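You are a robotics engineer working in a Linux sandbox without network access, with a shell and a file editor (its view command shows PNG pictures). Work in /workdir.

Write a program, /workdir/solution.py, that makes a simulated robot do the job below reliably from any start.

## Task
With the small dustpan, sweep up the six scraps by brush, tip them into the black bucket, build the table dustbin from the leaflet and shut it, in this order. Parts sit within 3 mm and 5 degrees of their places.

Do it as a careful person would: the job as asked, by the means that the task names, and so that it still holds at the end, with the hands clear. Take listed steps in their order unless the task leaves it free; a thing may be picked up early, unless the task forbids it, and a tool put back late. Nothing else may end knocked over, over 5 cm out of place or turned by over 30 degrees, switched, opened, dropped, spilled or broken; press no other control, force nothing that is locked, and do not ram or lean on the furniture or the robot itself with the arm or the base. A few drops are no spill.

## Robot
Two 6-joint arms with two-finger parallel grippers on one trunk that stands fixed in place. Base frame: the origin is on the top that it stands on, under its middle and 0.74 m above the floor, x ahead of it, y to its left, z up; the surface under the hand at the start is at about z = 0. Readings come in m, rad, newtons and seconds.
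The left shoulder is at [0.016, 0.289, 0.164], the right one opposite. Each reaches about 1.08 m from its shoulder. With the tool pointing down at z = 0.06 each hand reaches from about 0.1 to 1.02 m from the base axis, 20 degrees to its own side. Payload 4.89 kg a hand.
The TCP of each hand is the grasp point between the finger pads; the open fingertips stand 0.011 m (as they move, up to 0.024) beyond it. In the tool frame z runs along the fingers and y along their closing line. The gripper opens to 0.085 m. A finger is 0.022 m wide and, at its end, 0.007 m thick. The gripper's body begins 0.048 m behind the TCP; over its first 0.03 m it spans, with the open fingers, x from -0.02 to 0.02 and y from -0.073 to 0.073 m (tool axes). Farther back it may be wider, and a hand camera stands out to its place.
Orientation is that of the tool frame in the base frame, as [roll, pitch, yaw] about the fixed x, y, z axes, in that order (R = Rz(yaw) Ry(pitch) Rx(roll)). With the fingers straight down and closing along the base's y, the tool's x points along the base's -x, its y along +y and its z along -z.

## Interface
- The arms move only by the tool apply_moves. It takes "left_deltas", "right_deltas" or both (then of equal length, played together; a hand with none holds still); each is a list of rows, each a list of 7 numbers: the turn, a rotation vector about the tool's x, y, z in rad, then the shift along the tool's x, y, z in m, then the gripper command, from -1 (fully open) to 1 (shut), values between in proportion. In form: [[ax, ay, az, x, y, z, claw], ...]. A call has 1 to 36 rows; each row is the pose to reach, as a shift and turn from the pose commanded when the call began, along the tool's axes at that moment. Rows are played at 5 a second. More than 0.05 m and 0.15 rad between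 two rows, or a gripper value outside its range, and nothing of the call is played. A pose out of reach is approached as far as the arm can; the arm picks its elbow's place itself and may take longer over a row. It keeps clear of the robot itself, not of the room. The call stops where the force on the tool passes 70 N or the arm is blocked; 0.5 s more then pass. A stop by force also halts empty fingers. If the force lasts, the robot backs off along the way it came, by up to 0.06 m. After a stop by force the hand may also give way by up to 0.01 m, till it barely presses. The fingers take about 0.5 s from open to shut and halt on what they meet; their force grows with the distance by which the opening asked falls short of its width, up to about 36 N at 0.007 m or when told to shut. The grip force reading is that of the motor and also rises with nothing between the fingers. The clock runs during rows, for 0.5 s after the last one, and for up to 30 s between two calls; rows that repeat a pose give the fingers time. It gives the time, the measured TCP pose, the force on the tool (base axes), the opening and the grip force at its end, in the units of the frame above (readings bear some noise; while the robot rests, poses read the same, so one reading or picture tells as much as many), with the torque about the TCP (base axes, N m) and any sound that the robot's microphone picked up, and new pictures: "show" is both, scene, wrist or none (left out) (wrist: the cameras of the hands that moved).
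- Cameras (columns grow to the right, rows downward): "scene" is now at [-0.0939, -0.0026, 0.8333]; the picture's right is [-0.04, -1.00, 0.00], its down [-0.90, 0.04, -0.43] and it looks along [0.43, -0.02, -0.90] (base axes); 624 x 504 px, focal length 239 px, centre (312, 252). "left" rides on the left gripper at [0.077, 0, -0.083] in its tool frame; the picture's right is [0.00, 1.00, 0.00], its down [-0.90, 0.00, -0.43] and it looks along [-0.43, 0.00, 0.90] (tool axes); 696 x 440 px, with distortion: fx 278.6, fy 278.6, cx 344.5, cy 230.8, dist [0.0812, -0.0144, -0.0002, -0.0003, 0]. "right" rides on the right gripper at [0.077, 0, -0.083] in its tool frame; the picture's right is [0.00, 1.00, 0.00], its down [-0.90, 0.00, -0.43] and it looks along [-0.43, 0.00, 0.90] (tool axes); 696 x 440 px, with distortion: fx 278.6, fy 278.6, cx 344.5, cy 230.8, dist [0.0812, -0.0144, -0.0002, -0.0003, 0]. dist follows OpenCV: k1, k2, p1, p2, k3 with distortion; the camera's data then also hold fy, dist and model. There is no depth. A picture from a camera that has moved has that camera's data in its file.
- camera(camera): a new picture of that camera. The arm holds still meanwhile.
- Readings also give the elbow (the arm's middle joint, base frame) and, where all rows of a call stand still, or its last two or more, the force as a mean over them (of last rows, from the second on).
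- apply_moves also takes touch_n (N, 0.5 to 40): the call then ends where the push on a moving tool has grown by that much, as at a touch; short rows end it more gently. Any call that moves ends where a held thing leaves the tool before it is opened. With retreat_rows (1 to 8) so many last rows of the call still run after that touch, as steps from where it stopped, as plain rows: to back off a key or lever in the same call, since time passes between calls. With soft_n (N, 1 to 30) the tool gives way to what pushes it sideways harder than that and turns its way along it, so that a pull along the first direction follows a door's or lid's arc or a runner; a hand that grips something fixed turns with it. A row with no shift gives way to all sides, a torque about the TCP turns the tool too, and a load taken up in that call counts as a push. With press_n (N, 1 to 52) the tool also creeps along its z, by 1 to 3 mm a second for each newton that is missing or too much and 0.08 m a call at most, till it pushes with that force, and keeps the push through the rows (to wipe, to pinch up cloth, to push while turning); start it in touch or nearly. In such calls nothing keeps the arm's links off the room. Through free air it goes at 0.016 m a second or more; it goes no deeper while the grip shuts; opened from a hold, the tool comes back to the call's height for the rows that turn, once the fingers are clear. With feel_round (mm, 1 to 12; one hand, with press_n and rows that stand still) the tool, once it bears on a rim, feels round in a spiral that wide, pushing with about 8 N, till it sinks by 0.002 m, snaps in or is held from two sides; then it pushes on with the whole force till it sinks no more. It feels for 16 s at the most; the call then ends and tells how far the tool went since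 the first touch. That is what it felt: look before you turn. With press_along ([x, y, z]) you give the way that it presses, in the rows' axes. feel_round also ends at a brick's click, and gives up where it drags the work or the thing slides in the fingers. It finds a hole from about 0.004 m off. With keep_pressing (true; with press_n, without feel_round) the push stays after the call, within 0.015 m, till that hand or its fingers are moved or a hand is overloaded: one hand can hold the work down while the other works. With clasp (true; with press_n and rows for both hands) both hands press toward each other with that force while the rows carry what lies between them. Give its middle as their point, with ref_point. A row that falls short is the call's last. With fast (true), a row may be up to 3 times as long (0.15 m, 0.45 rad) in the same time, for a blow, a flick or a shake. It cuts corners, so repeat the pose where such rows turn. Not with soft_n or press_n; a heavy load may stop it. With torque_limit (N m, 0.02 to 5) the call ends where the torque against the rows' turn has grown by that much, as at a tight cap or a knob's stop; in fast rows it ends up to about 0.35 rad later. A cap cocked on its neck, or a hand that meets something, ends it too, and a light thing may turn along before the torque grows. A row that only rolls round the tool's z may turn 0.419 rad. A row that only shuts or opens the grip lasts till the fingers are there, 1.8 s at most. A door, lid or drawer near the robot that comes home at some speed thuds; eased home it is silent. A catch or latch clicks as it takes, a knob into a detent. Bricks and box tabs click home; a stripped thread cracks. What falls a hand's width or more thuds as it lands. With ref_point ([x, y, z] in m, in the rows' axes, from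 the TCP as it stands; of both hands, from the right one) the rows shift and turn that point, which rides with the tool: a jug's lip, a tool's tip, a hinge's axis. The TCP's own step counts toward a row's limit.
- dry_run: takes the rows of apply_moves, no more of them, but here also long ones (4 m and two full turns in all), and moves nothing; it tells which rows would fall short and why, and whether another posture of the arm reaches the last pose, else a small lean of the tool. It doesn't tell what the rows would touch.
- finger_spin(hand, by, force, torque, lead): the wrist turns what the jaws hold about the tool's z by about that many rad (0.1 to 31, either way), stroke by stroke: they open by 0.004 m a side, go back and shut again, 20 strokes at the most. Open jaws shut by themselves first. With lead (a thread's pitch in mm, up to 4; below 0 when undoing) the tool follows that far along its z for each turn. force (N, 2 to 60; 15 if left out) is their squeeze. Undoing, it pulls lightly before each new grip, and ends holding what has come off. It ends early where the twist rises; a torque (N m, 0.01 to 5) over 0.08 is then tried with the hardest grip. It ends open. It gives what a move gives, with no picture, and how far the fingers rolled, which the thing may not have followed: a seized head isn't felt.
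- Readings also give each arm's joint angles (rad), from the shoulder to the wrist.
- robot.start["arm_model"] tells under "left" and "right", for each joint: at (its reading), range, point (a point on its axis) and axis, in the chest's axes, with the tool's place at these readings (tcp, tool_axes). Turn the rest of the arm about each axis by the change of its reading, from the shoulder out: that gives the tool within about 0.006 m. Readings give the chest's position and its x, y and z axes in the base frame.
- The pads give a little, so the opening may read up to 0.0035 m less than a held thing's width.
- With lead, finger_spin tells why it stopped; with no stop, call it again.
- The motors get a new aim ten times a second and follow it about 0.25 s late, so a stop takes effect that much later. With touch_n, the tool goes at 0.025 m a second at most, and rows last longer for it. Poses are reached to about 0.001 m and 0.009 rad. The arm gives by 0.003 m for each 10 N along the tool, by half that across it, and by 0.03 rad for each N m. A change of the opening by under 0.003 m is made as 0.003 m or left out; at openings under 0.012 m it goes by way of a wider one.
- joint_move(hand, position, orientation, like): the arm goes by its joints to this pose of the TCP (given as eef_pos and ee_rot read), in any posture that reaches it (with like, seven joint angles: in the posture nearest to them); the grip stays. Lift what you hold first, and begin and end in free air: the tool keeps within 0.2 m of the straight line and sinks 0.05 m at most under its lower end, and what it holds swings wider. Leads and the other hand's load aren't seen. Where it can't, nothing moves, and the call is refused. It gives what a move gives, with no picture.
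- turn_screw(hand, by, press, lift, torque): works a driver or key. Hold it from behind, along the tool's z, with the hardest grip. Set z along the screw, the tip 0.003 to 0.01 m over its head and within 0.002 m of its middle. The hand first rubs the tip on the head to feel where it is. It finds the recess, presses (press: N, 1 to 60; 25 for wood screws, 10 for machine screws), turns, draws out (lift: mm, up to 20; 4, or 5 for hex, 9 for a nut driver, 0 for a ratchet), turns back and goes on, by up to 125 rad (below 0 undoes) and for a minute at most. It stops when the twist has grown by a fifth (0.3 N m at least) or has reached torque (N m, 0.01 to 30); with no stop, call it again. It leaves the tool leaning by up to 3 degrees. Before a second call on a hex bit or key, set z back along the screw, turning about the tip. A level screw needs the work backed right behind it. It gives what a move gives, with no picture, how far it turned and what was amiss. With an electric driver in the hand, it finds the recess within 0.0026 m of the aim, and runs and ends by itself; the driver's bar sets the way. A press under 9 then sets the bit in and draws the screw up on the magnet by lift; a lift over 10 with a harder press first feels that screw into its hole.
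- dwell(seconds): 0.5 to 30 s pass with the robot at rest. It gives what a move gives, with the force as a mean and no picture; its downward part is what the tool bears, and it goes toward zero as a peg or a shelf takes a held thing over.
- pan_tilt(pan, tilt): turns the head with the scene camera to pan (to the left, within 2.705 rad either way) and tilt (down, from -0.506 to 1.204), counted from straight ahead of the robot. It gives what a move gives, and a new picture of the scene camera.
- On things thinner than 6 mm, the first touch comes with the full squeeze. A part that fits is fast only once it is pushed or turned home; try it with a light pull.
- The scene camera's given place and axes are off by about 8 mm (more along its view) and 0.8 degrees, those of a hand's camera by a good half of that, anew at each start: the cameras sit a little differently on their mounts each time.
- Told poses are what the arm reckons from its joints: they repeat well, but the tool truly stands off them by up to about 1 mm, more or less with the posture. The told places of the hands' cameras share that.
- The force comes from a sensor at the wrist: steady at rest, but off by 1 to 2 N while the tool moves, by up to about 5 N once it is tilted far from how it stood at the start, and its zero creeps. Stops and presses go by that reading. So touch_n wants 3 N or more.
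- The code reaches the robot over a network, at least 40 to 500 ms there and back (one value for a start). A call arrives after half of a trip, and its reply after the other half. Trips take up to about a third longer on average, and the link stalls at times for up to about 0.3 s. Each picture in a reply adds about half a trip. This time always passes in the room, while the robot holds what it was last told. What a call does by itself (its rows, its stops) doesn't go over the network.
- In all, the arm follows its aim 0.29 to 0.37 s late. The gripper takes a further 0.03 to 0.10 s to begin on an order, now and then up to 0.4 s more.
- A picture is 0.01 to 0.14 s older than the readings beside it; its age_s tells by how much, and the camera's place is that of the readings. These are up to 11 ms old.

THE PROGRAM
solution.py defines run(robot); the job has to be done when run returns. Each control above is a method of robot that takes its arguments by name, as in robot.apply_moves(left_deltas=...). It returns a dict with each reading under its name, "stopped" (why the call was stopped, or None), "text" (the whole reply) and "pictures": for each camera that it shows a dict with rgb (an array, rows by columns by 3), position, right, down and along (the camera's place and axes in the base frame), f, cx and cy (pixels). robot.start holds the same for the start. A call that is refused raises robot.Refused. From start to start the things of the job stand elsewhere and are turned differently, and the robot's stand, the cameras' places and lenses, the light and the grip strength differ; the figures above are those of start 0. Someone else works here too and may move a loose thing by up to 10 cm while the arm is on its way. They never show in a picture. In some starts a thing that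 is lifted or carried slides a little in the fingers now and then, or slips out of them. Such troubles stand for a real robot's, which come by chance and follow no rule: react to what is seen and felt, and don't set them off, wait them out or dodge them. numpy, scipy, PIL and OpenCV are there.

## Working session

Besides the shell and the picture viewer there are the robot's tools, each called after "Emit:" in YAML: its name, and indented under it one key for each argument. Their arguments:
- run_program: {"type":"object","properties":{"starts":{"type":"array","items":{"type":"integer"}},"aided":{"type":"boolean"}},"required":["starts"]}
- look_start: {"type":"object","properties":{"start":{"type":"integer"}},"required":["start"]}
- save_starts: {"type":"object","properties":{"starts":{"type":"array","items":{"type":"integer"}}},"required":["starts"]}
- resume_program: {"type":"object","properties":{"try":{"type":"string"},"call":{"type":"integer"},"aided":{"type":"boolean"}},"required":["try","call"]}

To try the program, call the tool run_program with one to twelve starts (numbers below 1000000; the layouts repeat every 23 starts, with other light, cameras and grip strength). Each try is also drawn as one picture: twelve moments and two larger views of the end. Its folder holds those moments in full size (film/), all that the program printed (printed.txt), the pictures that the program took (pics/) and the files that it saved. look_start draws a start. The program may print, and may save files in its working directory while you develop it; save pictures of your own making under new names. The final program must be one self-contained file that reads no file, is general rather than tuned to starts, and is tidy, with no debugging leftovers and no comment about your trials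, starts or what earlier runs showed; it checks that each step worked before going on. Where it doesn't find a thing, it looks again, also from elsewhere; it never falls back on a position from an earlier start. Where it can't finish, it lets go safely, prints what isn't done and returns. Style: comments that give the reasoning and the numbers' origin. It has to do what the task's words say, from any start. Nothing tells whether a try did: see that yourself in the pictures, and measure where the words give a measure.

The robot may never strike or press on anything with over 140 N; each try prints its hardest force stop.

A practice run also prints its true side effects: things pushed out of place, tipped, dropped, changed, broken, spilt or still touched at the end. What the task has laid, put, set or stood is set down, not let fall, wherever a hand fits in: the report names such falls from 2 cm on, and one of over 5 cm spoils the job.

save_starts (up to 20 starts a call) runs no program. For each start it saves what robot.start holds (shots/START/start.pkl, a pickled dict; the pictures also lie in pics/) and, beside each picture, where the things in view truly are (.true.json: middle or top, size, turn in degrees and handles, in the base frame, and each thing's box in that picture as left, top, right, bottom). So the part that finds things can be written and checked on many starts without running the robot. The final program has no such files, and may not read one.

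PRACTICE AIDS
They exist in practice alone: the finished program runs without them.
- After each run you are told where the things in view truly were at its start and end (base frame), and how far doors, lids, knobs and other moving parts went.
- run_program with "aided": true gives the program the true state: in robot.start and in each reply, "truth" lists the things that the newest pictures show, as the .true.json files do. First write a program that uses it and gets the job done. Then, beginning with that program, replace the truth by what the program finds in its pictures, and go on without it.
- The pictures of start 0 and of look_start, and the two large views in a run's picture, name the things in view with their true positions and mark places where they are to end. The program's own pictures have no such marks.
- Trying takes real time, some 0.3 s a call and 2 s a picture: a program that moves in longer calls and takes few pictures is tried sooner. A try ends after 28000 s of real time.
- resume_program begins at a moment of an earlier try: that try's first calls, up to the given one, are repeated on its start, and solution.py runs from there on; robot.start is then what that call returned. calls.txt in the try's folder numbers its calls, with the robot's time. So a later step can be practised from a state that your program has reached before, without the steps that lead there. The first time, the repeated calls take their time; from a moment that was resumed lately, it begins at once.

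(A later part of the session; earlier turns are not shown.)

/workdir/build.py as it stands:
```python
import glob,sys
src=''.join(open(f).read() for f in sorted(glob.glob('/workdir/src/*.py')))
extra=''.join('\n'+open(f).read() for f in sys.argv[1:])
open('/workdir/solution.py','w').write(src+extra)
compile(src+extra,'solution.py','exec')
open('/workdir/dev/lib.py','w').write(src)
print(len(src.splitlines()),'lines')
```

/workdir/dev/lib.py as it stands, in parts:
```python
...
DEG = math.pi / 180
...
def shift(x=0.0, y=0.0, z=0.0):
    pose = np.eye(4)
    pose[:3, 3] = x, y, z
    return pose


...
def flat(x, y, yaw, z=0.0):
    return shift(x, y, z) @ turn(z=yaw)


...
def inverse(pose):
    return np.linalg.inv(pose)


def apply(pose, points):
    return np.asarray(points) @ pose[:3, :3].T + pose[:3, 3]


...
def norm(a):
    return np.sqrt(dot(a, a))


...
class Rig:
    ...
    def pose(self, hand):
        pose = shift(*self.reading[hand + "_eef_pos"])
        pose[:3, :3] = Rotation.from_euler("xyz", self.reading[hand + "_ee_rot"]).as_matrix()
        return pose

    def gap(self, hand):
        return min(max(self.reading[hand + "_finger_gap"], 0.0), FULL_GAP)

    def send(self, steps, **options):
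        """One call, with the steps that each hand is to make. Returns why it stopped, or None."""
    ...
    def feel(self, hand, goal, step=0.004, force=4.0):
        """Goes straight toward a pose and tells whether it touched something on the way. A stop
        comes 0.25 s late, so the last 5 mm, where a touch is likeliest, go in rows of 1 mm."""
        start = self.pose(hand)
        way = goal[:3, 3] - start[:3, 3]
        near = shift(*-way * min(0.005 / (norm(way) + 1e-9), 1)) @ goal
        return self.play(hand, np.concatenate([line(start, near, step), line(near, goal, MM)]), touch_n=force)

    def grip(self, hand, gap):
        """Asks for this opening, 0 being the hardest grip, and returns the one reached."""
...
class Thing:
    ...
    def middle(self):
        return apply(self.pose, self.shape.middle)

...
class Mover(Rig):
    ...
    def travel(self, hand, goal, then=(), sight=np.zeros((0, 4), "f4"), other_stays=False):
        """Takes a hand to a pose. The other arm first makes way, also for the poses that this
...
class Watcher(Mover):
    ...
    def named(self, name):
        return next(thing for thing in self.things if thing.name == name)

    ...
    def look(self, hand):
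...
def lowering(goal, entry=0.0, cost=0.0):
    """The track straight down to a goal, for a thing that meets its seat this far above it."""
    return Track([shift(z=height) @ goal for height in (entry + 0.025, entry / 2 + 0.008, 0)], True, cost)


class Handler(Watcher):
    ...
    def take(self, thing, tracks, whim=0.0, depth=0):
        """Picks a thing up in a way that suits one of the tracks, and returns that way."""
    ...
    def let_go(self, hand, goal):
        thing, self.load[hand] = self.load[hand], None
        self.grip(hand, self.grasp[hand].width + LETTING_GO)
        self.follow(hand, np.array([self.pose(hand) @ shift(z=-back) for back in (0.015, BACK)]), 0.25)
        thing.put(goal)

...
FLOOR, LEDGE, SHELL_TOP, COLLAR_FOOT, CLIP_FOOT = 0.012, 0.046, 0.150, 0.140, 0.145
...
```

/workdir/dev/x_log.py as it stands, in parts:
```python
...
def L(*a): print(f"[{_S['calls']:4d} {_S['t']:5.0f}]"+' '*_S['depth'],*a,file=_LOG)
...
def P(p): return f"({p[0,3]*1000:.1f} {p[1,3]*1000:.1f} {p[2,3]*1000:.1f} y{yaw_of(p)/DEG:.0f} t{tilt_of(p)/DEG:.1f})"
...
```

```bash
cd /workdir; ./lg 038_start5 | cut -c1-150 | sed -n 1,140p
```

```text
[  51     0] ==== 2 lay the plinth (real 0s)
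[  51     0] site (220.0 60.0 0.0 y-90 t0.0) []
[  51     0] bring plinth
[  51     0]  pick plinth <left w49 c0.33 at[ 0.  0. 35.] lean0>
[  57   152]   fu plinth pic16 0.72/552 d[0.1 0.6 0. ] 0.1deg (239.1 93.2 0.0 y24 t0.0)  | true-mid [ 2. -1.  0.] y-156.0 t0
[  59   158]   feel left False left [-0.1 -0.4  0.1] F [-1. -0.  0.]
[  60   160]   grip left 48.3
[  62   162]   fu plinth pic17 0.57/400 d[-0.3 -0.1  0.4] 0.4deg (238.3 93.6 25.5 y24 t0.4)  | true-mid [ 1. -1. -1.] y-156.0 t0
[  62   162]  put left to(220.0 60.0 0.0 y-90 t0.0)
[  65   171]   fu plinth pic18 0.55/400 d[-0.1  0.5 -0.2] 0.4deg (219.5 60.1 24.3 y-90 t0.5)  | true-mid [ 0. -0. -0.] y90.0 t0
[  67   175]   feel left True left [-0.1 -0.4 -4.4] F [-0.  0. -2.]
[  70   180]  fu plinth pic19 0.72/546 d[-0.5  1.5  0. ] 0.5deg (219.5 61.5 0.0 y-89 t0.0)  | true-mid [ 1. -1. -0.] y91.0 t0
[  70   180] ==== 3 lay the rolls in (real 30s)
[  70   180] seat roll 0.01
[  70   180]  pick roll <right w60 c0.74 at[ 0.  0. 33.] lean0>
[  73   186]   fu roll pic20 0.58/149 d[ 1.3 -0.2  0. ] 0.5deg (534.0 -170.0 -0.2 y127 t0.0)  | true-mid [-0.  0.  1.] y-54.0 t0
[  75   192]   feel right False left [0.  0.1 0.5] F [0. 0. 0.]
[  76   194]   grip right 59.8
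[  78   196]   fu roll pic21 0.56/131 d[-0.1  0.   0. ] 0.4deg (533.9 -170.2 24.8 y127 t0.4)  | true-mid [0. 0. 1.] y-53.0 t1
[  78   196]  put right to(219.8 23.3 12.0 y-89 t0.0) plinth
[  84   212]   fu roll pic22 0.48/138 d[-0.1 -0.   0.1] 0.2deg (219.6 23.4 47.7 y-90 t0.3)  | true-mid [ 0. -0. -0.] y90.0 t1
[  84   212]   fu plinth pic22 0.64/416 d[ 0.3 -0.2 -0.6] 0.1deg (219.7 61.4 -0.6 y-90 t0.0)  | true-mid [ 0. -0.  1.] y91.0 t0
[  86   218]   feel right True left [-0.4 -0.4 -4.4] F [0. 0. 1.]
[  89   223]  fu plinth pic23 0.72/556 d[-0.1  0.1 -0.5] 0.1deg (219.6 61.4 -1.0 y-89 t0.0)  | true-mid [ 0. -0.  1.] y91.0 t0
[  89   223]  fu roll pic23 0.59/148 d[-0.4 -0.1  0. ] 0.4deg (219.7 23.0 11.5 y-90 t0.4)  | true-mid [ 0. -0.  1.] y90.0 t0
[  89   223] seat roll 0.01
[  89   223]  pick roll <right w60 c0.95 at[10.  0. 31.] lean0>
[  93   230]   fu roll pic24 0.52/152 d[ 0.8 -0.2  0. ] 0.1deg (403.0 -121.2 -0.2 y35 t0.0)  | true-mid [0. 0. 1.] y-145.0 t0
[  95   236]   feel right False left [-0.6 -0.3 -0.6] F [ 3.  2. -1.]
[  96   238]   grip right 59.8
[  98   240]   fu roll pic25 0.56/133 d[-0.4  0.1  2.8] 1.5deg (402.3 -121.9 27.1 y35 t1.5)  | true-mid [ 0. -0. -3.] y-145.0 t0
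[  98   240]  put right to(219.3 93.4 12.7 y-89 t30.0) plinth
[ 102   250]   fu roll pic26 0.60/134 d[ 0.2  0.1 -0.3] 1.0deg (219.4 93.9 47.1 y-90 t29.3)  | true-mid [-0. -2. -2.] y91.0 t32
[ 102   250]   fu plinth pic26 0.64/488 d[ 0.4 -1.2  0.2] 0.1deg (220.0 60.2 -0.8 y-89 t0.0)  | true-mid [0. 1. 1.] y91.0 t0
[ 104   256]   feel right True left [ 0.1 -0.7 -6.8] F [-0.  0.  1.]
[ 107   260]  fu plinth pic27 0.66/644 d[-0.1  0.2 -0.3] 0.1deg (219.9 60.4 -1.2 y-89 t0.0)  | true-mid [0. 1. 1.] y91.0 t0
[ 107   260]  fu roll pic27 0.57/150 d[-0.1 -2.   0. ] 0.7deg (219.7 90.2 12.9 y-89 t29.9)  | true-mid [1. 1. 1.] y91.0 t31
[ 107   260] ==== 4 lay the pod in (real 96s)
[ 107   260] seat pod 0.01
[ 107   260]  pick pod <left w28 c0.73 at[ 0.  0. 36.] lean0>
[ 112   274]   fu pod pic28 0.73/86 d[0.4 0.5 0. ] 0.4deg (369.1 -42.5 0.0 y-3 t0.0)  | true-mid [ 1. -2.  0.] y-15.0 t0
[ 114   280]   feel left False left [ 0.2 -0.1 -0.2] F [-1. -0.  0.]
[ 115   282]   grip left 27.5
[ 117   284]   fu pod pic29 0.49/70 d[0.1 0.4 0.4] 1.1deg (369.1 -41.7 25.3 y-2 t1.2)  | true-mid [ 1. -0. -0.] y-15.0 t0
[ 117   284]  put left to(219.9 60.4 10.8 y-89 t0.0) plinth
[ 121   293]   fu pod pic30 0.70/68 d[-0.1  0.   0.5] 0.6deg (220.2 60.8 47.0 y-89 t0.5)  | true-mid [ 1. -1. -1.] y-102.0 t0
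[ 121   293]   fu plinth pic30 0.59/568 d[-0.6  0.1  0.9] 0.1deg (219.3 60.5 -0.2 y-89 t0.0)  | true-mid [1. 0. 0.] y91.0 t0
[ 123   297]   feel left True left [ -0.3   0.6 -13.4] F [-1.  0.  1.]
[ 125   299]   fu pod pic31 0.38/66 d[-0.2 -0.1  0.6] 0.7deg (219.0 60.5 47.4 y-89 t0.9)  | true-mid [-1. -1. -0.] y-102.0 t0
[ 125   299]   fu plinth pic31 0.60/563 d[0.3 0.2 0.2] 0.0deg (219.6 60.7 0.0 y-89 t0.0)  | true-mid [ 0.  0. -0.] y91.0 t0
[ 127   304]   feel left True left [ -0.1  -0.2 -13.7] F [ 0. -0.  1.]
[ 129   306]   fu pod pic32 0.34/64 d[-0.   0.1  1.4] 1.0deg (218.9 62.6 47.9 y-89 t1.3)  | true-mid [-2. -1. -2.] y-102.0 t0
[ 129   306]   fu plinth pic32 0.61/560 d[ 0.1 -0.1  0.1] 0.0deg (219.7 60.6 0.2 y-89 t0.0)  | true-mid [ 0.  0. -0.] y91.0 t0
[ 131   310]   feel left True left [  0.4   0.1 -14.6] F [-1. -0.  1.]
[ 133   312]   fu pod pic33 0.36/62 d[-0.  -0.  -1.3] 0.4deg (218.4 59.0 46.0 y-89 t0.6)  | true-mid [-2. -1.  0.] y-102.0 t1
[ 133   312]   fu plinth pic33 0.60/553 d[-0.2  0.1  0.1] 0.0deg (219.5 60.7 0.3 y-89 t0.0)  | true-mid [ 1.  0. -0.] y91.0 t0
[ 135   317]   feel left True left [ -0.2   0.  -14.4] F [-0.  0.  2.]
[ 136   319]   RAISE Trouble the pod does not go down into its place in put
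[ 136   319]  PRINT Trouble: the pod does not go down into its place.
[ 140   331]  feel left True left [  0.4   0.3 -11.8] F [-1.  0.  1.]
[ 142   335]  lose pod
[ 142   335]  find pod
[ 157   369]   locate pod [0.66 0.66] (369.7 -46.6 0.0 y2 t0.0)  | true-mid [ 0. -0.  0.] y-15.0 t0
[ 157   369]  pick pod <left w28 c0.74 at[ 0.  0. 36.] lean0>
[ 162   384]   fu pod pic37 0.69/86 d[-0.6  0.5  0. ] 0.3deg (369.0 -46.1 0.0 y1 t0.0)  | true-mid [ 1. -1.  0.] y-15.0 t0
[ 164   390]   feel left False left [0.3 0.4 0.1] F [-0. -0.  1.]
[ 165   392]   grip left 27.9
[ 167   394]   fu pod pic38 0.60/71 d[0.3 0.2 0.4] 1.7deg (369.3 -45.9 24.9 y1 t1.8)  | true-mid [ 1. -1.  0.] y-15.0 t0
[ 167   394]  put left to(219.5 60.7 12.3 y-89 t0.0) plinth
[ 171   403]   fu pod pic39 0.58/66 d[-0.1  0.   2.2] 0.1deg (218.5 61.1 50.2 y-89 t0.3)  | true-mid [-1. -1. -3.] y-106.0 t0
[ 171   403]   fu plinth pic39 0.61/603 d[-0.  -0.   0.1] 0.1deg (219.4 60.7 0.4 y-89 t0.0)  | true-mid [ 1.  0. -0.] y91.0 t0
[ 173   404]   fu pod pic40 0.36/65 d[-0.1  0.  -2.4] 0.6deg (220.1 60.0 44.3 y-89 t0.6)  | true-mid [-2. -1. -0.] y-106.0 t0
[ 173   404]   fu plinth pic40 0.60/619 d[-0.   0.1 -0.3] 0.1deg (219.4 60.7 0.1 y-89 t0.0)  | true-mid [ 1.  0. -0.] y91.0 t0
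[ 175   409]   feel left True left [ -0.1  -0.  -13.2] F [-0.  0.  1.]
[ 177   411]   fu pod pic41 0.34/63 d[ 0.   0.1 -1.9] 0.8deg (219.2 60.9 45.2 y-90 t1.0)  | true-mid [-3. -1.  2.] y-106.0 t0
[ 177   411]   fu plinth pic41 0.60/648 d[-0.1 -0.2  0.2] 0.0deg (219.3 60.6 0.3 y-89 t0.0)  | true-mid [ 1.  0. -0.] y91.0 t0
[ 179   416]   feel left True left [ -0.4  -0.5 -10.9] F [-0.  0.  1.]
[ 181   418]   fu pod pic42 0.37/65 d[-0.  -0.  -4.1] 0.4deg (218.9 61.8 43.6 y-89 t0.5)  | true-mid [-4. -1.  5.] y-106.0 t1
[ 181   418]   fu plinth pic42 0.59/660 d[0.1 0.3 0.2] 0.1deg (219.4 60.8 0.5 y-89 t0.0)  | true-mid [ 1.  0. -1.] y91.0 t0
[ 183   420]   fu pod pic43 0.39/65 d[-0.1  0.   3.1] 0.2deg (219.4 60.9 49.8 y-90 t0.4)  | true-mid [-5. -1.  2.] y-106.0 t0
[ 183   420]   fu plinth pic43 0.60/665 d[-0.2 -0.2 -0.2] 0.0deg (219.2 60.6 0.3 y-89 t0.0)  | true-mid [ 1.  0. -0.] y91.0 t0
[ 185   425]   feel left True left [  0.1  -0.4 -10.1] F [-0.  0.  1.]
[ 187   427]   fu pod pic44 0.39/65 d[ 0.  -0.1 -0.2] 0.5deg (218.1 59.0 47.1 y-90 t0.8)  | true-mid [-7. -0.  3.] y-106.0 t1
[ 187   427]   fu plinth pic44 0.59/644 d[ 0.1 -0.  -0.1] 0.1deg (219.3 60.6 0.2 y-89 t0.0)  | true-mid [ 1.  0. -0.] y91.0 t0
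[ 189   432]   feel left True left [ -0.5   0.3 -10.2] F [-0.  0.  1.]
[ 190   434]   RAISE Trouble the pod does not go down into its place in put
[ 190   434]  PRINT Trouble: the pod does not go down into its place.
[ 194   447]  feel left True left [ 0.1  0.2 -7.3] F [-1. -0.  1.]
[ 196   451]  lose pod
[ 196   451]  find pod
[ 210   484]   locate pod [0.68 0.68] (368.7 -54.3 0.0 y-2 t0.0)  | true-mid [ 1. -1.  0.] y-15.0 t0
[ 210   484]  pick pod <left w28 c0.75 at[ 0.  0. 36.] lean0>
[ 216   500]   fu pod pic48 0.77/86 d[ 0.1 -0.1  0. ] 0.3deg (368.8 -54.4 0.0 y-2 t0.0)  | true-mid [ 1. -1.  0.] y-15.0 t0
[ 218   506]   feel left False left [ 0.7  0.8 -0.5] F [-0.  0.  0.]
[ 219   508]   grip left 27.5
[ 221   510]   fu pod pic49 0.46/66 d[-0.2  0.1  0.5] 0.4deg (368.7 -54.2 24.9 y-2 t0.4)  | true-mid [0. 0. 0.] y-15.0 t0
[ 221   510]  put left to(219.3 60.6 12.2 y-149 t0.0) plinth
[ 226   525]   fu pod pic50 0.56/68 d[0.2 0.2 1.4] 1.9deg (219.4 60.8 48.9 y-149 t1.8)  | true-mid [ 2.  1. -2.] y-163.0 t1
[ 226   525]   fu plinth pic50 0.60/560 d[-0.2  1.  -0.1] 0.0deg (219.1 61.6 0.2 y-89 t0.0)  | true-mid [ 1. -1. -0.] y91.0 t0
[ 228   529]   feel left True left [  0.1  -0.3 -14.8] F [-1.  0.  1.]
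[ 230   531]   fu pod pic51 0.52/67 d[-0.1  0.1  3.5] 1.0deg (218.7 62.4 50.0 y-149 t1.2)  | true-mid [ 2.  2. -5.] y-163.0 t1
[ 230   531]   fu plinth pic51 0.60/547 d[-0.3  0.  -0. ] 0.0deg (218.8 61.6 0.2 y-89 t0.0)  | true-mid [ 1. -1. -0.] y91.0 t0
[ 232   536]   feel left True left [ -0.4   0.3 -18.4] F [-0.  0.  1.]
[ 234   538]   fu pod pic52 0.46/68 d[-0.   0.   1.9] 1.7deg (218.1 63.1 48.9 y-150 t1.3)  | true-mid [ 1.  3. -7.] y-164.0 t2
[ 234   538]   fu plinth pic52 0.61/550 d[ 0.2  0.  -0.2] 0.1deg (219.0 61.6 -0.1 y-89 t0.0)  | true-mid [ 1. -1.  0.] y91.0 t0
[ 236   542]   feel left True left [ -0.2  -0.3 -20.7] F [-0.  0.  1.]
[ 238   544]   fu pod pic53 0.48/69 d[-0.2  0.   3.2] 0.7deg (218.5 60.8 50.2 y-149 t0.3)  | true-mid [  2.   4. -10.] y-163.0 t3
[ 238   544]   fu plinth pic53 0.60/550 d[-0.1  0.1  0.2] 0.0deg (218.9 61.7 0.1 y-89 t0.0)  | true-mid [ 1. -1. -0.] y91.0 t0
[ 240   545]   fu pod pic54 0.40/81 d[ 0.3  0.  -1.8] 0.7deg (218.4 61.3 44.9 y-149 t1.0)  | true-mid [ 0.  6. -8.] y-163.0 t2
[ 240   545]   fu plinth pic54 0.56/584 d[ 0.  -0.   0.2] 0.1deg (218.9 61.7 0.3 y-89 t0.0)  | true-mid [ 1. -1. -0.] y91.0 t0
[ 242   549]   feel left True left [ -0.3  -0.2 -21.5] F [-0. -0.  1.]
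[ 243   551]   RAISE Trouble the pod does not go down into its place in put
[ 243   551]  PRINT Trouble: the pod does not go down into its place.
[ 248   568]  feel left True left [ -0.   -0.  -18.8] F [-0.  0.  1.]
[ 250   573]  lose pod
[ 250   573]  find pod
[ 262   597]   locate pod [0.75 0.75] (364.1 -60.2 -0.0 y3 t0.0)  | true-mid [ 1. -1.  0.] y-16.0 t0
[ 262   597]  pick pod <right w28 c0.75 at[ 0.  0. 36.] lean0>
[ 268   610]   fu pod pic58 0.64/86 d[ 0.7 -0.5  0. ] 0.0deg (364.8 -60.7 -0.0 y3 t0.0)  | true-mid [ 0. -0.  0.] y-16.0 t0
[ 270   616]   feel right False left [ 0.2 -0.3 -0.2] F [-0. -0.  0.]
[ 271   618]   grip right 27.9
[ 273   620]   fu pod pic59 0.81/79 d[ 0.1 -0.1 -0.6] 0.6deg (364.2 -60.9 23.7 y3 t0.5)  | true-mid [-0. -0.  0.] y-16.0 t0
[ 273   620]  put right to(218.9 61.7 12.3 y-89 t0.0) plinth
[ 277   629]   fu pod pic60 0.72/83 d[-0.2 -0.1 -0.5] 0.8deg (218.4 61.7 47.1 y-90 t1.2)  | true-mid [0. 0. 1.] y-108.0 t0
[ 277   629]   fu plinth pic60 0.61/549 d[ 0.9 -0.9 -0.8] 0.2deg (219.8 60.8 -0.5 y-90 t0.0)  | true-mid [0. 0. 1.] y91.0 t0
[ 279   635]   feel right True left [ 0.1 -0.1 -4. ] F [-1. -0.  0.]
[ 282   639]  fu plinth pic61 0.64/713 d[-0.1  0.3 -0.4] 0.1deg (219.7 61.1 -0.9 y-90 t0.0)  | true-mid [ 0. -0.  1.] y91.0 t0
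[ 282   639]  fu pod pic61 0.89/60 d[-0.9  0.2  0. ] 1.8deg (218.8 61.4 11.5 y-90 t1.8)  | true-mid [ 1. -0.  1.] y-108.0 t0
[ 282   639] ==== 5 click the shell on (real 401s)
[ 282   639] seat shell 0.01
[ 282   639]  pick shell <left w7 c0.21 at[ -0. -55. 138.] lean0>
[ 286   647]   fu shell pic62 0.59/354 d[ 1.8 -0.7  0. ] 0.1deg (238.3 296.0 -0.0 y93 t0.0)  | true-mid [1. 0. 0.] y-86.0 t0
[ 288   653]   feel left False left [-0.1  0.1 -0.3] F [-1.  0.  0.]
[ 289   655]   grip left 6.5
[ 291   657]   fu shell pic63 0.69/269 d[-0.2  0.4  0.1] 0.5deg (238.8 296.1 24.9 y94 t0.5)  | true-mid [ 1.  0. -1.] y-86.0 t1
[ 291   657]  put left to(219.7 61.1 12.1 y-90 t0.0) plinth
[ 298   676]   fu shell pic64 0.57/269 d[-0.7  0.5 -0.8] 0.8deg (219.5 61.6 46.9 y-89 t0.4)  | true-mid [ 1. -0.  0.] y91.0 t0
[ 298   676]   fu plinth pic64 0.65/602 d[-1.1  0.7  0.4] 0.1deg (218.6 61.8 -0.5 y-89 t0.0)  | true-mid [ 1. -1.  1.] y91.0 t0
[ 300   681]   feel left True left [  0.2  -0.2 -13.2] F [-0.  1.  1.]
[ 302   683]   fu shell pic65 0.53/259 d[-0.5  0.6  0.9] 0.7deg (217.1 63.5 48.6 y-89 t0.9)  | true-mid [ 1.  1. -1.] y91.0 t0
```

```bash
cd /workdir; ./lg 038_start5 | cut -c1-150 | sed -n 141,215p; grep -n "" runs/038_start5/calls.txt | sed -n '50,56p'; wc -l runs/038_start5/calls.txt; grep -n -E "^(69|8[0-9]|9[0-9]) " runs/038_start5/calls.txt | head -5
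```

```text
[ 302   683]   fu plinth pic65 0.67/565 d[ 0.  -0.1  0.4] 0.1deg (218.6 61.7 -0.1 y-89 t0.0)  | true-mid [ 1. -1.  0.] y91.0 t0
[ 304   688]   feel left True left [ -0.1   0.  -13.6] F [-1.  0.  0.]
[ 306   690]   fu shell pic66 0.50/261 d[-0.5  1.  -0.6] 1.1deg (217.0 65.4 47.2 y-90 t1.1)  | true-mid [ 1.  1. -0.] y90.0 t1
[ 306   690]   fu plinth pic66 0.65/627 d[-0.1 -0.   0.6] 0.0deg (218.5 61.7 0.4 y-89 t0.0)  | true-mid [ 2. -1. -0.] y91.0 t0
[ 308   692]   fu shell pic67 0.39/270 d[-0.5  0.9 -0.4] 1.0deg (217.4 63.2 48.0 y-89 t1.0)  | true-mid [ 0.  2. -0.] y91.0 t2
[ 308   692]   fu plinth pic67 0.66/619 d[ 0.1 -0.1  0.2] 0.0deg (218.6 61.6 0.7 y-89 t0.0)  | true-mid [ 1. -1. -1.] y91.0 t0
[ 310   697]   feel left True left [-0.5  0.2 -5.2] F [-0. -0.  1.]
[ 313   702]  fu plinth pic68 0.67/637 d[-0.3  0.6 -0.2] 0.0deg (218.3 62.1 0.5 y-89 t0.0)  | true-mid [ 2. -1. -1.] y91.0 t0
[ 313   702]  fu shell pic68 0.66/327 d[-0.   0.4 -0.1] 0.6deg (218.2 62.2 13.5 y-89 t0.4)  | true-mid [ 1. -1. -1.] y91.0 t0
[ 313   702] press shell
[ 314   704]  grip right 0.0
[ 319   717]  grip left 0.0
[ 322   724]  feel left False left [-0.5 -0.1  0.1] F [-0.  0.  0.]
[ 323   728]  feel right False left [ 0.9 -0.1  0.1] F [-0. -1.  1.]
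[ 324   730]  press 5 left z0.1741 F[-0.  1.  4.] right z0.1752 F[-1. -0.  4.]
[ 325   733]  press 10 left z0.1738 F[-1.  5.  9.] right z0.1749 F[-1. -4.  9.]
[ 326   736]  HEARD snap
[ 326   736]  press 15 left z0.1728 F[-3.  6. 15.] right z0.1737 F[-2. -6. 14.]
[ 327   737] ==== 6 hang the bucket in (real 485s)
[ 327   737] seat bucket 0.104
[ 327   737]  pick bucket <left w3 c0.73 at[  0.  48. 132.] lean3>
[ 332   746]   fu bucket pic69 0.84/154 d[1.4 0.  0. ] 0.1deg (322.3 497.7 -0.0 y112 t0.0)  | true-mid [ 1. -1.  0.] y112.0 t0
[ 334   752]   feel left False left [ 0.3  0.3 -0.2] F [-0.  0.  0.]
[ 335   754]   grip left 0.0
[ 337   759]   lose bucket
[ 337   759]   RAISE Trouble the fingers did not close as they should on the bucket in pick
[ 337   759]  PRINT Trouble: the fingers did not close as they should on the bucket.
[ 337   759]  find bucket
[ 347   776]   locate bucket [0.62 0.38] (274.8 581.0 0.0 y112 t0.0)  | true-mid [ 1. -1.  0.] y112.0 t0
[ 347   776]  pick bucket <left w3 c0.74 at[  0.  48. 132.] lean3>
[ 351   789]   fu bucket pic73 0.85/155 d[ 0.2 -0.1  0. ] 0.3deg (275.0 580.9 0.0 y112 t0.0)  | true-mid [ 1. -1.  0.] y112.0 t0
[ 353   795]   feel left False left [0.1 0.1 0.1] F [-1.  0.  0.]
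[ 354   796]   grip left 2.7
[ 356   799]   fu bucket pic74 0.81/112 d[-0.5 -0.3  1.1] 0.5deg (273.5 580.3 25.5 y112 t0.5)  | true-mid [ 1. -0. -1.] y112.0 t0
[ 356   799]  put left to(218.3 62.1 46.5 y91 t0.0) plinth
[ 362   814]   fu bucket pic75 0.55/112 d[-1.5 -0.5 -2.3] 1.5deg (215.9 61.5 173.8 y90 t1.4)  | true-mid [1. 0. 0.] y91.0 t1
[ 362   814]   fu plinth pic75 0.66/332 d[ 0.4 -0.9 -0.1] 0.4deg (218.8 61.2 0.4 y-89 t0.0)  | true-mid [ 1. -0. -0.] y91.0 t0
[ 364   816]   fu bucket pic76 0.48/105 d[-0.9 -0.4 -0.5] 1.0deg (216.1 60.2 174.0 y90 t1.1)  | true-mid [-0. -0.  1.] y91.0 t0
[ 364   816]   fu plinth pic76 0.67/338 d[ 0.2 -0.1 -0.1] 0.2deg (218.9 61.1 0.2 y-89 t0.0)  | true-mid [ 1. -0. -0.] y91.0 t0
[ 366   818]   fu bucket pic77 0.54/107 d[-0.3 -0.3  1.5] 0.5deg (219.1 60.6 177.2 y92 t0.4)  | true-mid [-1. -1. -1.] y92.0 t1
[ 366   818]   fu plinth pic77 0.69/388 d[ 0.3  0.3 -0.2] 0.1deg (219.2 61.4 0.1 y-89 t0.0)  | true-mid [ 1. -0. -0.] y91.0 t0
[ 369   833]   feel left True left [ 0.7  0.1 -6.4] F [-0.  0.  1.]
[ 372   838]  fu plinth pic78 0.61/295 d[-1.8  0.1 -0.2] 0.7deg (217.4 61.5 -0.1 y-88 t0.0)  | true-mid [ 2. -1.  0.] y91.0 t0
[ 372   838]  fu bucket pic78 0.80/133 d[-4.3 -0.1 -0.1] 0.7deg (214.9 61.4 45.9 y92 t0.1)  | true-mid [ 1. -0.  0.] y92.0 t0
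[ 382   861]  fu plinth pic81 0.64/758 d[-0.2  0.2  0.5] 0.2deg (217.1 61.7 0.4 y-88 t0.0)  | true-mid [ 2. -1. -0.] y91.0 t0
[ 382   861]  fu bucket pic81 0.65/411 d[-0.5 -0.1  0.6] 0.3deg (214.2 61.1 46.5 y92 t0.2)  | true-mid [ 2. -0. -1.] y92.0 t0
[ 382   861]  PRINT Trouble: the bucket does not sit in its place.
[ 382   861]  pick bucket <left w3 c1.05 at[  0.  48. 132.] lean3>
[ 386   870]   fu bucket pic82 0.76/139 d[0.3 0.  0. ] 0.0deg (214.4 61.1 46.5 y92 t0.2)  | true-mid [ 1. -0. -1.] y92.0 t0
[ 388   876]   feel left False left [-0.4  0.5 -0.2] F [-0.  0.  1.]
[ 389   878]   grip left 2.7
[ 391   880]   fu bucket pic83 0.71/94 d[-0.6  0.4 -0.9] 0.6deg (214.0 61.7 70.6 y92 t0.5)  | true-mid [ 1. -1. -1.] y92.0 t0
[ 391   880]  put left to(217.1 61.7 46.4 y-88 t0.0) plinth
[ 396   894]   fu bucket pic84 0.57/110 d[ 0.5  1.2 -1. ] 1.1deg (217.6 63.4 175.0 y-89 t0.9)  | true-mid [2. 0. 0.] y-89.0 t1
[ 396   894]   fu plinth pic84 0.66/291 d[-0.1  0.2  0.2] 0.1deg (217.0 61.9 0.5 y-89 t0.0)  | true-mid [ 2. -1. -1.] y91.0 t0
[ 399   911]   feel left True left [-1.   0.4 -3.3] F [-0.  0.  2.]
[ 402   915]  fu plinth pic85 0.62/236 d[-0.3  0.2 -0.3] 0.1deg (216.7 62.2 0.2 y-88 t0.0)  | true-mid [ 2. -1. -0.] y91.0 t0
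[ 402   915]  fu bucket pic85 0.85/153 d[-0.2  2.4  0.1] 0.4deg (216.4 64.3 46.6 y-88 t0.4)  | true-mid [ 2. -0. -1.] y-89.0 t0
[ 412   935]  fu plinth pic88 0.60/636 d[ 0.6 -0.6  0.8] 0.0deg (217.3 61.6 1.0 y-88 t0.0)  | true-mid [ 2. -1. -1.] y91.0 t0
[ 412   935]  fu bucket pic88 0.64/418 d[0.5 0.  0.2] 0.3deg (217.0 64.5 46.8 y-89 t0.3)  | true-mid [ 2. -0. -1.] y-89.0 t0
[ 412   935]  PRINT Trouble: the bucket does not sit in its place.
[ 412   935]  pick bucket <left w3 c1.30 at[ -0. -48. 132.] lean3>
[ 416   943]   fu bucket pic89 0.77/125 d[ 0.3 -0.1  0. ] 0.1deg (217.3 64.4 46.8 y-88 t0.3)  | true-mid [ 1. -0. -1.] y-89.0 t0
[ 418   949]   feel left False left [0.2 0.3 0.1] F [-0.  1.  1.]
[ 419   950]   grip left 2.7
[ 421   953]   fu bucket pic90 0.70/87 d[-0.8 -0.3  0.6] 0.6deg (214.9 65.3 72.0 y-89 t1.2)  | true-mid [ 1. -1. -1.] y-88.0 t0
[ 421   953]  put left to(217.3 61.6 47.0 y92 t0.0) plinth
[ 426   967]   fu bucket pic91 0.57/113 d[0.4 0.9 3. ] 0.8deg (218.0 63.3 179.8 y91 t0.6)  | true-mid [ 1.  0. -6.] y92.0 t1
[ 426   967]   fu plinth pic91 0.64/296 d[-0.5  0.1  0.1] 0.3deg (216.8 61.7 1.0 y-89 t0.0)  | true-mid [ 2. -1. -1.] y91.0 t0
[ 428   969]   fu bucket pic92 0.44/110 d[ 1.   1.3 -6.1] 1.6deg (218.7 64.1 169.7 y92 t1.6)  | true-mid [-1.  0.  0.] y92.0 t0
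[ 428   969]   fu plinth pic92 0.65/288 d[-0.   0.2  0. ] 0.3deg (216.8 61.9 1.0 y-88 t0.0)  | true-mid [ 2. -1. -1.] y91.0 t0
[ 430   971]   fu bucket pic93 0.42/109 d[-0.9  0.9  3. ] 1.1deg (215.1 62.8 179.0 y91 t1.0)  | true-mid [ 0.  2. -2.] y92.0 t1
[ 430   971]   fu plinth pic93 0.63/294 d[ 0.1 -0.3  0. ] 0.1deg (216.9 61.6 1.0 y-89 t0.0)  | true-mid [ 2. -1. -1.] y91.0 t0
[ 434   988]   feel left True left [-0.  -0.1 -6. ] F [-0.  0.  2.]
[ 437   992]  fu plinth pic94 0.53/245 d[-0.5  2.5  0.1] 0.1deg (216.5 64.1 1.1 y-88 t0.0)  | true-mid [ 2. -1. -1.] y91.0 t0
50:50 136.9 s apply_moves
51:51 137.1 s camera
52:52 143.4 s apply_moves
53:53 144.7 s apply_moves
54:54 149.2 s apply_moves
55:55 150.5 s apply_moves
56:56 152.3 s apply_moves
480 runs/038_start5/calls.txt
69:69 179.6 s apply_moves
80:80 201.2 s apply_moves
81:81 203.4 s apply_moves
82:82 210.9 s apply_moves
83:83 212.4 s apply_moves
```

```bash
cd /workdir; cat > dev/e3.py <<'E'
pod=job.named('pod'); plinth=job.named('plinth')
tracks=[lowering(plinth.pose@flat(0,0,yaw,FLOOR),0.01) for yaw in np.arange(0,360,30)*DEG]
way=job.take(pod,tracks); h=way.hand
def rel(tag):
    job.look(h); t=[t for t in _S['truth'] if t['name']=='charcoal pod'][0]
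    L(tag,np.round(apply(inverse(job.pose(h)),t['centre'])*1000,1),t['yaw'],t['tilt'],'gap',round(job.gap(h)*1000,1),job.reading[h+'_finger_force'])
rel('start')
for i in range(3):
    job.reading=job.robot.dwell(seconds=6); rel('hard')
job.grip(h,0.0265)
for i in range(3):
    job.reading=job.robot.dwell(seconds=6); rel('soft')
goal=way.track.poses[-1]
job.travel(h,way.track.poses[0]@inverse(job.hold[h])); rel('above')
t=[t for t in _S['truth'] if t['name']=='charcoal pod'][0]
off=np.array(t['centre'])-pod.middle(); L('off',off)
tool=shift(0.002,0.001,0)@shift(*-off*(1,1,0))@goal@inverse(job.hold[h])
job.feel(h,shift(z=-0.004)@tool,0.002); rel('touch')
job.send({h:np.tile(np.eye(4),(3,1,1))},press_n=8,feel_round=4); L(job.reading['text'][:600]); rel('felt'); L(P(job.pose(h)),P(tool))
L([ (t['name'],t['centre']) for t in _S['truth'] if t['name'] in('charcoal pod','bin plinth')])
job.let_go(h,goal)
E
echo '{"snap":"/workdir/runs/038_start5/snap4.pkl","exp":"/workdir/dev/e3.py"}' > dev/cfg.json; python3 build.py dev/x_log.py
```

```text
2395 lines
```

Emit:
resume_program:
  try: "038_start5"
  call: 107
  aided: true

```text
start 5: the program ran to its end; ended at 387 s after 37 calls; force stops 0; side effects: none; picture: runs/039_start5/film.png
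truly, at the start (base frame, m): small dustpan middle [0.195, -0.226, 0.02], turned -93.0 degrees; black bucket middle [0.323, 0.497, 0.057], turned 112.0 degrees; bin plinth middle [0.241, 0.092, 0.011], turned -156.0 degrees; small bag roll middle [0.534, -0.17, 0.013], turned -54.0 degrees; small bag roll middle [0.403, -0.121, 0.013], turned -145.0 degrees; charcoal pod middle [0.37, -0.044, 0.012], turned -15.0 degrees; liner hoop middle [0.41, 0.241, 0.006], turned -101.0 degrees; bin shell middle [0.238, 0.296, 0.069], turned -86.0 degrees; lid collar middle [0.563, 0.449, 0.018], turned 6.0 degrees; brush comb middle [0.356, 0.071, 0.011], turned -105.0 degrees; brush hook middle [0.381, 0.011, 0.012], turned 40.0 degrees; label clip middle [0.453, 0.072, 0.009], turned -20.0 degrees; table bin lid middle [0.556, 0.518, 0.085], turned to 96.0 degrees (shut 0.0, open 96.0); leaflet middle [0.614, 0.118, 0.133], turned -90.0 degrees; hand brush middle [0.435, -0.192, 0.042], turned -10.0 degrees; bristles middle [0.436, -0.184, 0.015], turned to -0.0 degrees (shut -45.0, open 45.0)
truly, at the end (base frame, m): small dustpan middle [0.195, -0.226, 0.02], turned -93.0 degrees; black bucket middle [0.323, 0.497, 0.057], turned 112.0 degrees; bin plinth middle [0.22, 0.061, 0.011], turned 91.0 degrees; small bag roll middle [0.22, 0.023, 0.025], turned 90.0 degrees; small bag roll middle [0.22, 0.097, 0.025], turned 91.0 degrees; charcoal pod middle [0.371, -0.042, 0.012], turned -13.0 degrees; liner hoop middle [0.41, 0.241, 0.006], turned -101.0 degrees; bin shell middle [0.238, 0.296, 0.069], turned -86.0 degrees; lid collar middle [0.563, 0.449, 0.018], turned 6.0 degrees; brush comb middle [0.356, 0.071, 0.011], turned -105.0 degrees; brush hook middle [0.381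, 0.012, 0.012], turned 39.0 degrees; label clip middle [0.453, 0.072, 0.009], turned -20.0 degrees; toffee wrapper middle [0.19, -0.043, 0.006], turned 173.0 degrees; milk sweet wrapper middle [0.245, -0.079, 0.007], turned -82.0 degrees; paper crumb middle [0.189, -0.117, 0.007], turned -135.0 degrees; paper crumb middle [0.295, -0.046, 0.007], turned 24.0 degrees
truly, parts that move: table bin lid turns from 0 (shut) to 96 (open) degrees: 96 at the start, 96 to 96 on the way, 96 at the end; bristles turns from -45 (shut) to 45 (open) degrees: -0 at the start, -0 to -0 on the way, -0 at the end; bristles turns from -45 (shut) to 45 (open) degrees: -0 at the start, -0 to -0 on the way, -0 at the end; bristles turns from -45 (shut) to 45 (open) degrees: -0 at the start, -0 to -0 on the way, -0 at the end
```

```bash
cd /workdir; ./lg | cut -c1-400
```

```text
[ 107     0] pick pod <left w28 c0.73 at[ 0.  0. 36.] lean0>
[ 113   275]  fu pod pic28 0.75/86 d[0.4 0.5 0. ] 0.5deg (369.1 -42.5 0.0 y-3 t0.0)  | true-mid [ 1. -1.  0.] y-15.0 t0
[ 115   282]  feel left False left [ 0.1 -0.1  0.4] F [-1. -0.  1.]
[ 116   283]  grip left 27.5
[ 118   286]  fu pod pic29 0.55/70 d[0.1 0.3 0.4] 1.5deg (369.9 -41.6 25.4 y-3 t1.9)  | true-mid [ 1. -0. -0.] y-15.0 t1
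[ 119   286] start [-1.6  0.2 23.7] -15.0 1 gap 27.5 34.6
[ 121   293] hard [-1.6  0.3 23.7] -15.0 1 gap 27.5 35.2
[ 123   300] hard [-1.6  0.3 23.7] -15.0 1 gap 27.5 34.6
[ 125   307] hard [-1.6  0.3 23.7] -15.0 1 gap 27.5 34.8
[ 128   317] soft [-1.4  0.  48.6] -13.0 0 gap 26.5 0.0
[ 130   324] soft [-1.4  0.  48.6] -13.0 0 gap 26.5 0.0
[ 132   331] soft [-1.4  0.1 48.6] -13.0 0 gap 26.5 0.0
[ 136   340] above [-104.1  150.6   68.8] -13.0 0 gap 26.5 0.0
[ 136   340] off [ 0.15179083 -0.1022936  -0.04559407]
[ 139   362] feel left False left [-0.8 -0.1 -0.1] F [-0. -0.  1.]
[ 140   362] touch [-209.4  297.6   29.6] -13.0 0 gap 26.5 0.0
[ 141   381] press 8 left z0.0238 F[2. 0. 8.] right z0.3798 F[ 0.  0. -0.]
[ 141   381] t: 381.4
left_eef_pos: [0.0704, 0.1637, 0.0238]
left_ee_rot: [-3.14, 0.004, 1.578]
left_force: [1.6, 0.2, 7.9]
left_mean force: [-0.59, -1.12, 7.92]
left_torque: [0.07, -0.24, -0.07]
left_finger_gap: 0.0265
left_finger_force: 0.7
left_joint angles: [0.977, -0.314, 0.0, 2.766, 2.454, 1.569, -0.586]
left_elbow: [-0.0189, 0.5251, 0.568]
left hand out of reach, approached as far as the arm can: row 3 (row 3: the arm would meet the robot's body; short by 0.0 m and 0.0 rad)
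right_eef_pos: [0.3595, -0.42, 0.3798]
right_ee_rot: [-3.136, -0.002, -3.141]
right_force: [0.4, 0.4, -0.4]
right_mean force: [
[ 142   381] felt [-207.8  299.1   12.2] -13.0 0 gap 26.5 0.7
[ 142   381] (70.4 163.7 23.8 y-133 t179.8) (70.1 163.6 46.4 y-31 t179.9)
[ 142   381] [('bin plinth', [0.22, 0.061, 0.011]), ('charcoal pod', [0.371, -0.042, 0.012])]
```

```bash
cd /workdir; cat > dev/e3.py <<'E'
pod=job.named('pod'); plinth=job.named('plinth')
tracks=[lowering(plinth.pose@flat(0,0,yaw,FLOOR),0.01) for yaw in np.arange(0,360,30)*DEG]
way=job.take(pod,tracks); h=way.hand
def rel(tag):
    job.look(h); t=[t for t in _S['truth'] if t['name']=='charcoal pod'][0]
    L(tag,np.round(apply(inverse(job.pose(h)),t['centre'])*1000,1),t['yaw'],t['tilt'],'gap',round(job.gap(h)*1000,1),job.reading[h+'_finger_force'])
rel('start')
goal=way.track.poses[-1]
job.travel(h,way.track.poses[0]@inverse(job.hold[h])); rel('above')
for i in range(3):
    job.reading=job.robot.dwell(seconds=4); rel('hard')
t=[t for t in _S['truth'] if t['name']=='charcoal pod'][0]
off=np.array(t['centre'])-pod.middle(); L('off',off)
assert norm(off)<0.012
tool=shift(0.002,0.001,0)@shift(*-off*(1,1,0))@goal@inverse(job.hold[h])
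job.feel(h,shift(z=-0.004)@tool,0.002); rel('touch')
job.send({h:np.tile(np.eye(4),(3,1,1))},press_n=8,feel_round=4); L([l for l in job.reading['text'].split('\n') if not l.startswith(('left_','right_','chest','head'))],job.reading['stopped']); rel('felt'); L(P(job.pose(h)),P(tool))
L([ (t['name'],t['centre']) for t in _S['truth'] if t['name'] in('charcoal pod','bin plinth')])
job.let_go(h,goal)
E
```

```text
(no output)
```

Emit:
resume_program:
  try: "038_start5"
  call: 107
  aided: true

```text
start 5: the program ran to its end; ended at 338 s after 28 calls; force stops 0; side effects: none; picture: runs/040_start5/film.png
truly, at the start (base frame, m): small dustpan middle [0.195, -0.226, 0.02], turned -93.0 degrees; black bucket middle [0.323, 0.497, 0.057], turned 112.0 degrees; bin plinth middle [0.241, 0.092, 0.011], turned -156.0 degrees; small bag roll middle [0.534, -0.17, 0.013], turned -54.0 degrees; small bag roll middle [0.403, -0.121, 0.013], turned -145.0 degrees; charcoal pod middle [0.37, -0.044, 0.012], turned -15.0 degrees; liner hoop middle [0.41, 0.241, 0.006], turned -101.0 degrees; bin shell middle [0.238, 0.296, 0.069], turned -86.0 degrees; lid collar middle [0.563, 0.449, 0.018], turned 6.0 degrees; brush comb middle [0.356, 0.071, 0.011], turned -105.0 degrees; brush hook middle [0.381, 0.011, 0.012], turned 40.0 degrees; label clip middle [0.453, 0.072, 0.009], turned -20.0 degrees; table bin lid middle [0.556, 0.518, 0.085], turned to 96.0 degrees (shut 0.0, open 96.0); leaflet middle [0.614, 0.118, 0.133], turned -90.0 degrees; hand brush middle [0.435, -0.192, 0.042], turned -10.0 degrees; bristles middle [0.436, -0.184, 0.015], turned to -0.0 degrees (shut -45.0, open 45.0)
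truly, at the end (base frame, m): small dustpan middle [0.195, -0.226, 0.02], turned -93.0 degrees; black bucket middle [0.323, 0.497, 0.057], turned 112.0 degrees; bin plinth middle [0.222, 0.061, 0.011], turned 89.0 degrees; small bag roll middle [0.221, 0.022, 0.025], turned 89.0 degrees; small bag roll middle [0.223, 0.098, 0.025], turned 89.0 degrees; charcoal pod middle [0.221, 0.061, 0.024], turned -101.0 degrees; liner hoop middle [0.41, 0.241, 0.006], turned -101.0 degrees; bin shell middle [0.238, 0.296, 0.069], turned -86.0 degrees; lid collar middle [0.563, 0.449, 0.018], turned 6.0 degrees; brush comb middle [0.356, 0.071, 0.011], turned -105.0 degrees; brush hook middle [0.381, 0.011, 0.012], turned 40.0 degrees; label clip middle [0.453, 0.072, 0.009], turned -20.0 degrees; toffee wrapper middle [0.19, -0.043, 0.006], turned 173.0 degrees; paper crumb middle [0.295, -0.046, 0.007], turned 24.0 degrees; milk sweet wrapper middle [0.245, -0.079, 0.007], turned -82.0 degrees; paper crumb middle [0.189, -0.117, 0.007], turned -135.0 degrees
truly, parts that move: table bin lid turns from 0 (shut) to 96 (open) degrees: 96 at the start, 96 to 96 on the way, 96 at the end; bristles turns from -45 (shut) to 45 (open) degrees: -0 at the start, -0 to -0 on the way, -0 at the end
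```

```bash
cd /workdir; ./lg | cut -c1-700
```

```text
[ 107     0] pick pod <left w28 c0.73 at[ 0.  0. 36.] lean0>
[ 113   275]  fu pod pic28 0.75/86 d[0.4 0.3 0. ] 0.5deg (369.0 -42.7 0.0 y-3 t0.0)  | true-mid [ 1. -1.  0.] y-15.0 t0
[ 115   281]  feel left False left [ 0.3  0.3 -0. ] F [-1. -0.  1.]
[ 116   283]  grip left 27.5
[ 118   286]  fu pod pic29 0.52/71 d[-0.   0.4  0.7] 1.0deg (368.9 -42.6 25.7 y-3 t0.9)  | true-mid [ 1. -0. -1.] y-15.0 t0
[ 119   286] start [-1.3  0.2 24. ] -15.0 0 gap 27.5 35.4
[ 123   294] above [-1.4 -0.1 24.1] -102.0 1 gap 27.5 34.9
[ 125   299] hard [-1.5 -0.  24. ] -102.0 0 gap 27.5 34.7
[ 127   305] hard [-1.5 -0.  24. ] -102.0 0 gap 27.5 34.7
[ 129   310] hard [-1.5 -0.  24. ] -102.0 0 gap 27.5 34.6
[ 129   310] off [ 0.00010583 -0.00079357 -0.00013469]
[ 130   315] feel left True left [ 0.3  0.2 -5.3] F [-1. -0.  1.]
[ 131   315] touch [-1.6  0.3 24.1] -101.0 0 gap 27.5 34.9
[ 132   333] press 8 left z0.0479 F[ 1. -2.  7.] right z0.3806 F[ 0.  1. -1.]
[ 132   333] ['t: 332.8', "left joints allow a turn about the tool's z of: [2.269, -3.665]", 'the left tool went since the first touch: [-0.0008, 0.0, 0.0]'] None
[ 133   333] felt [-1.5 -0.1 23.9] -101.0 0 gap 27.5 35.0
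[ 133   333] (221.0 62.6 47.9 y-54 t179.7) (222.0 62.8 46.8 y-29 t180.0)
[ 133   333] [('bin plinth', [0.222, 0.061, 0.011]), ('charcoal pod', [0.221, 0.061, 0.024])]
```

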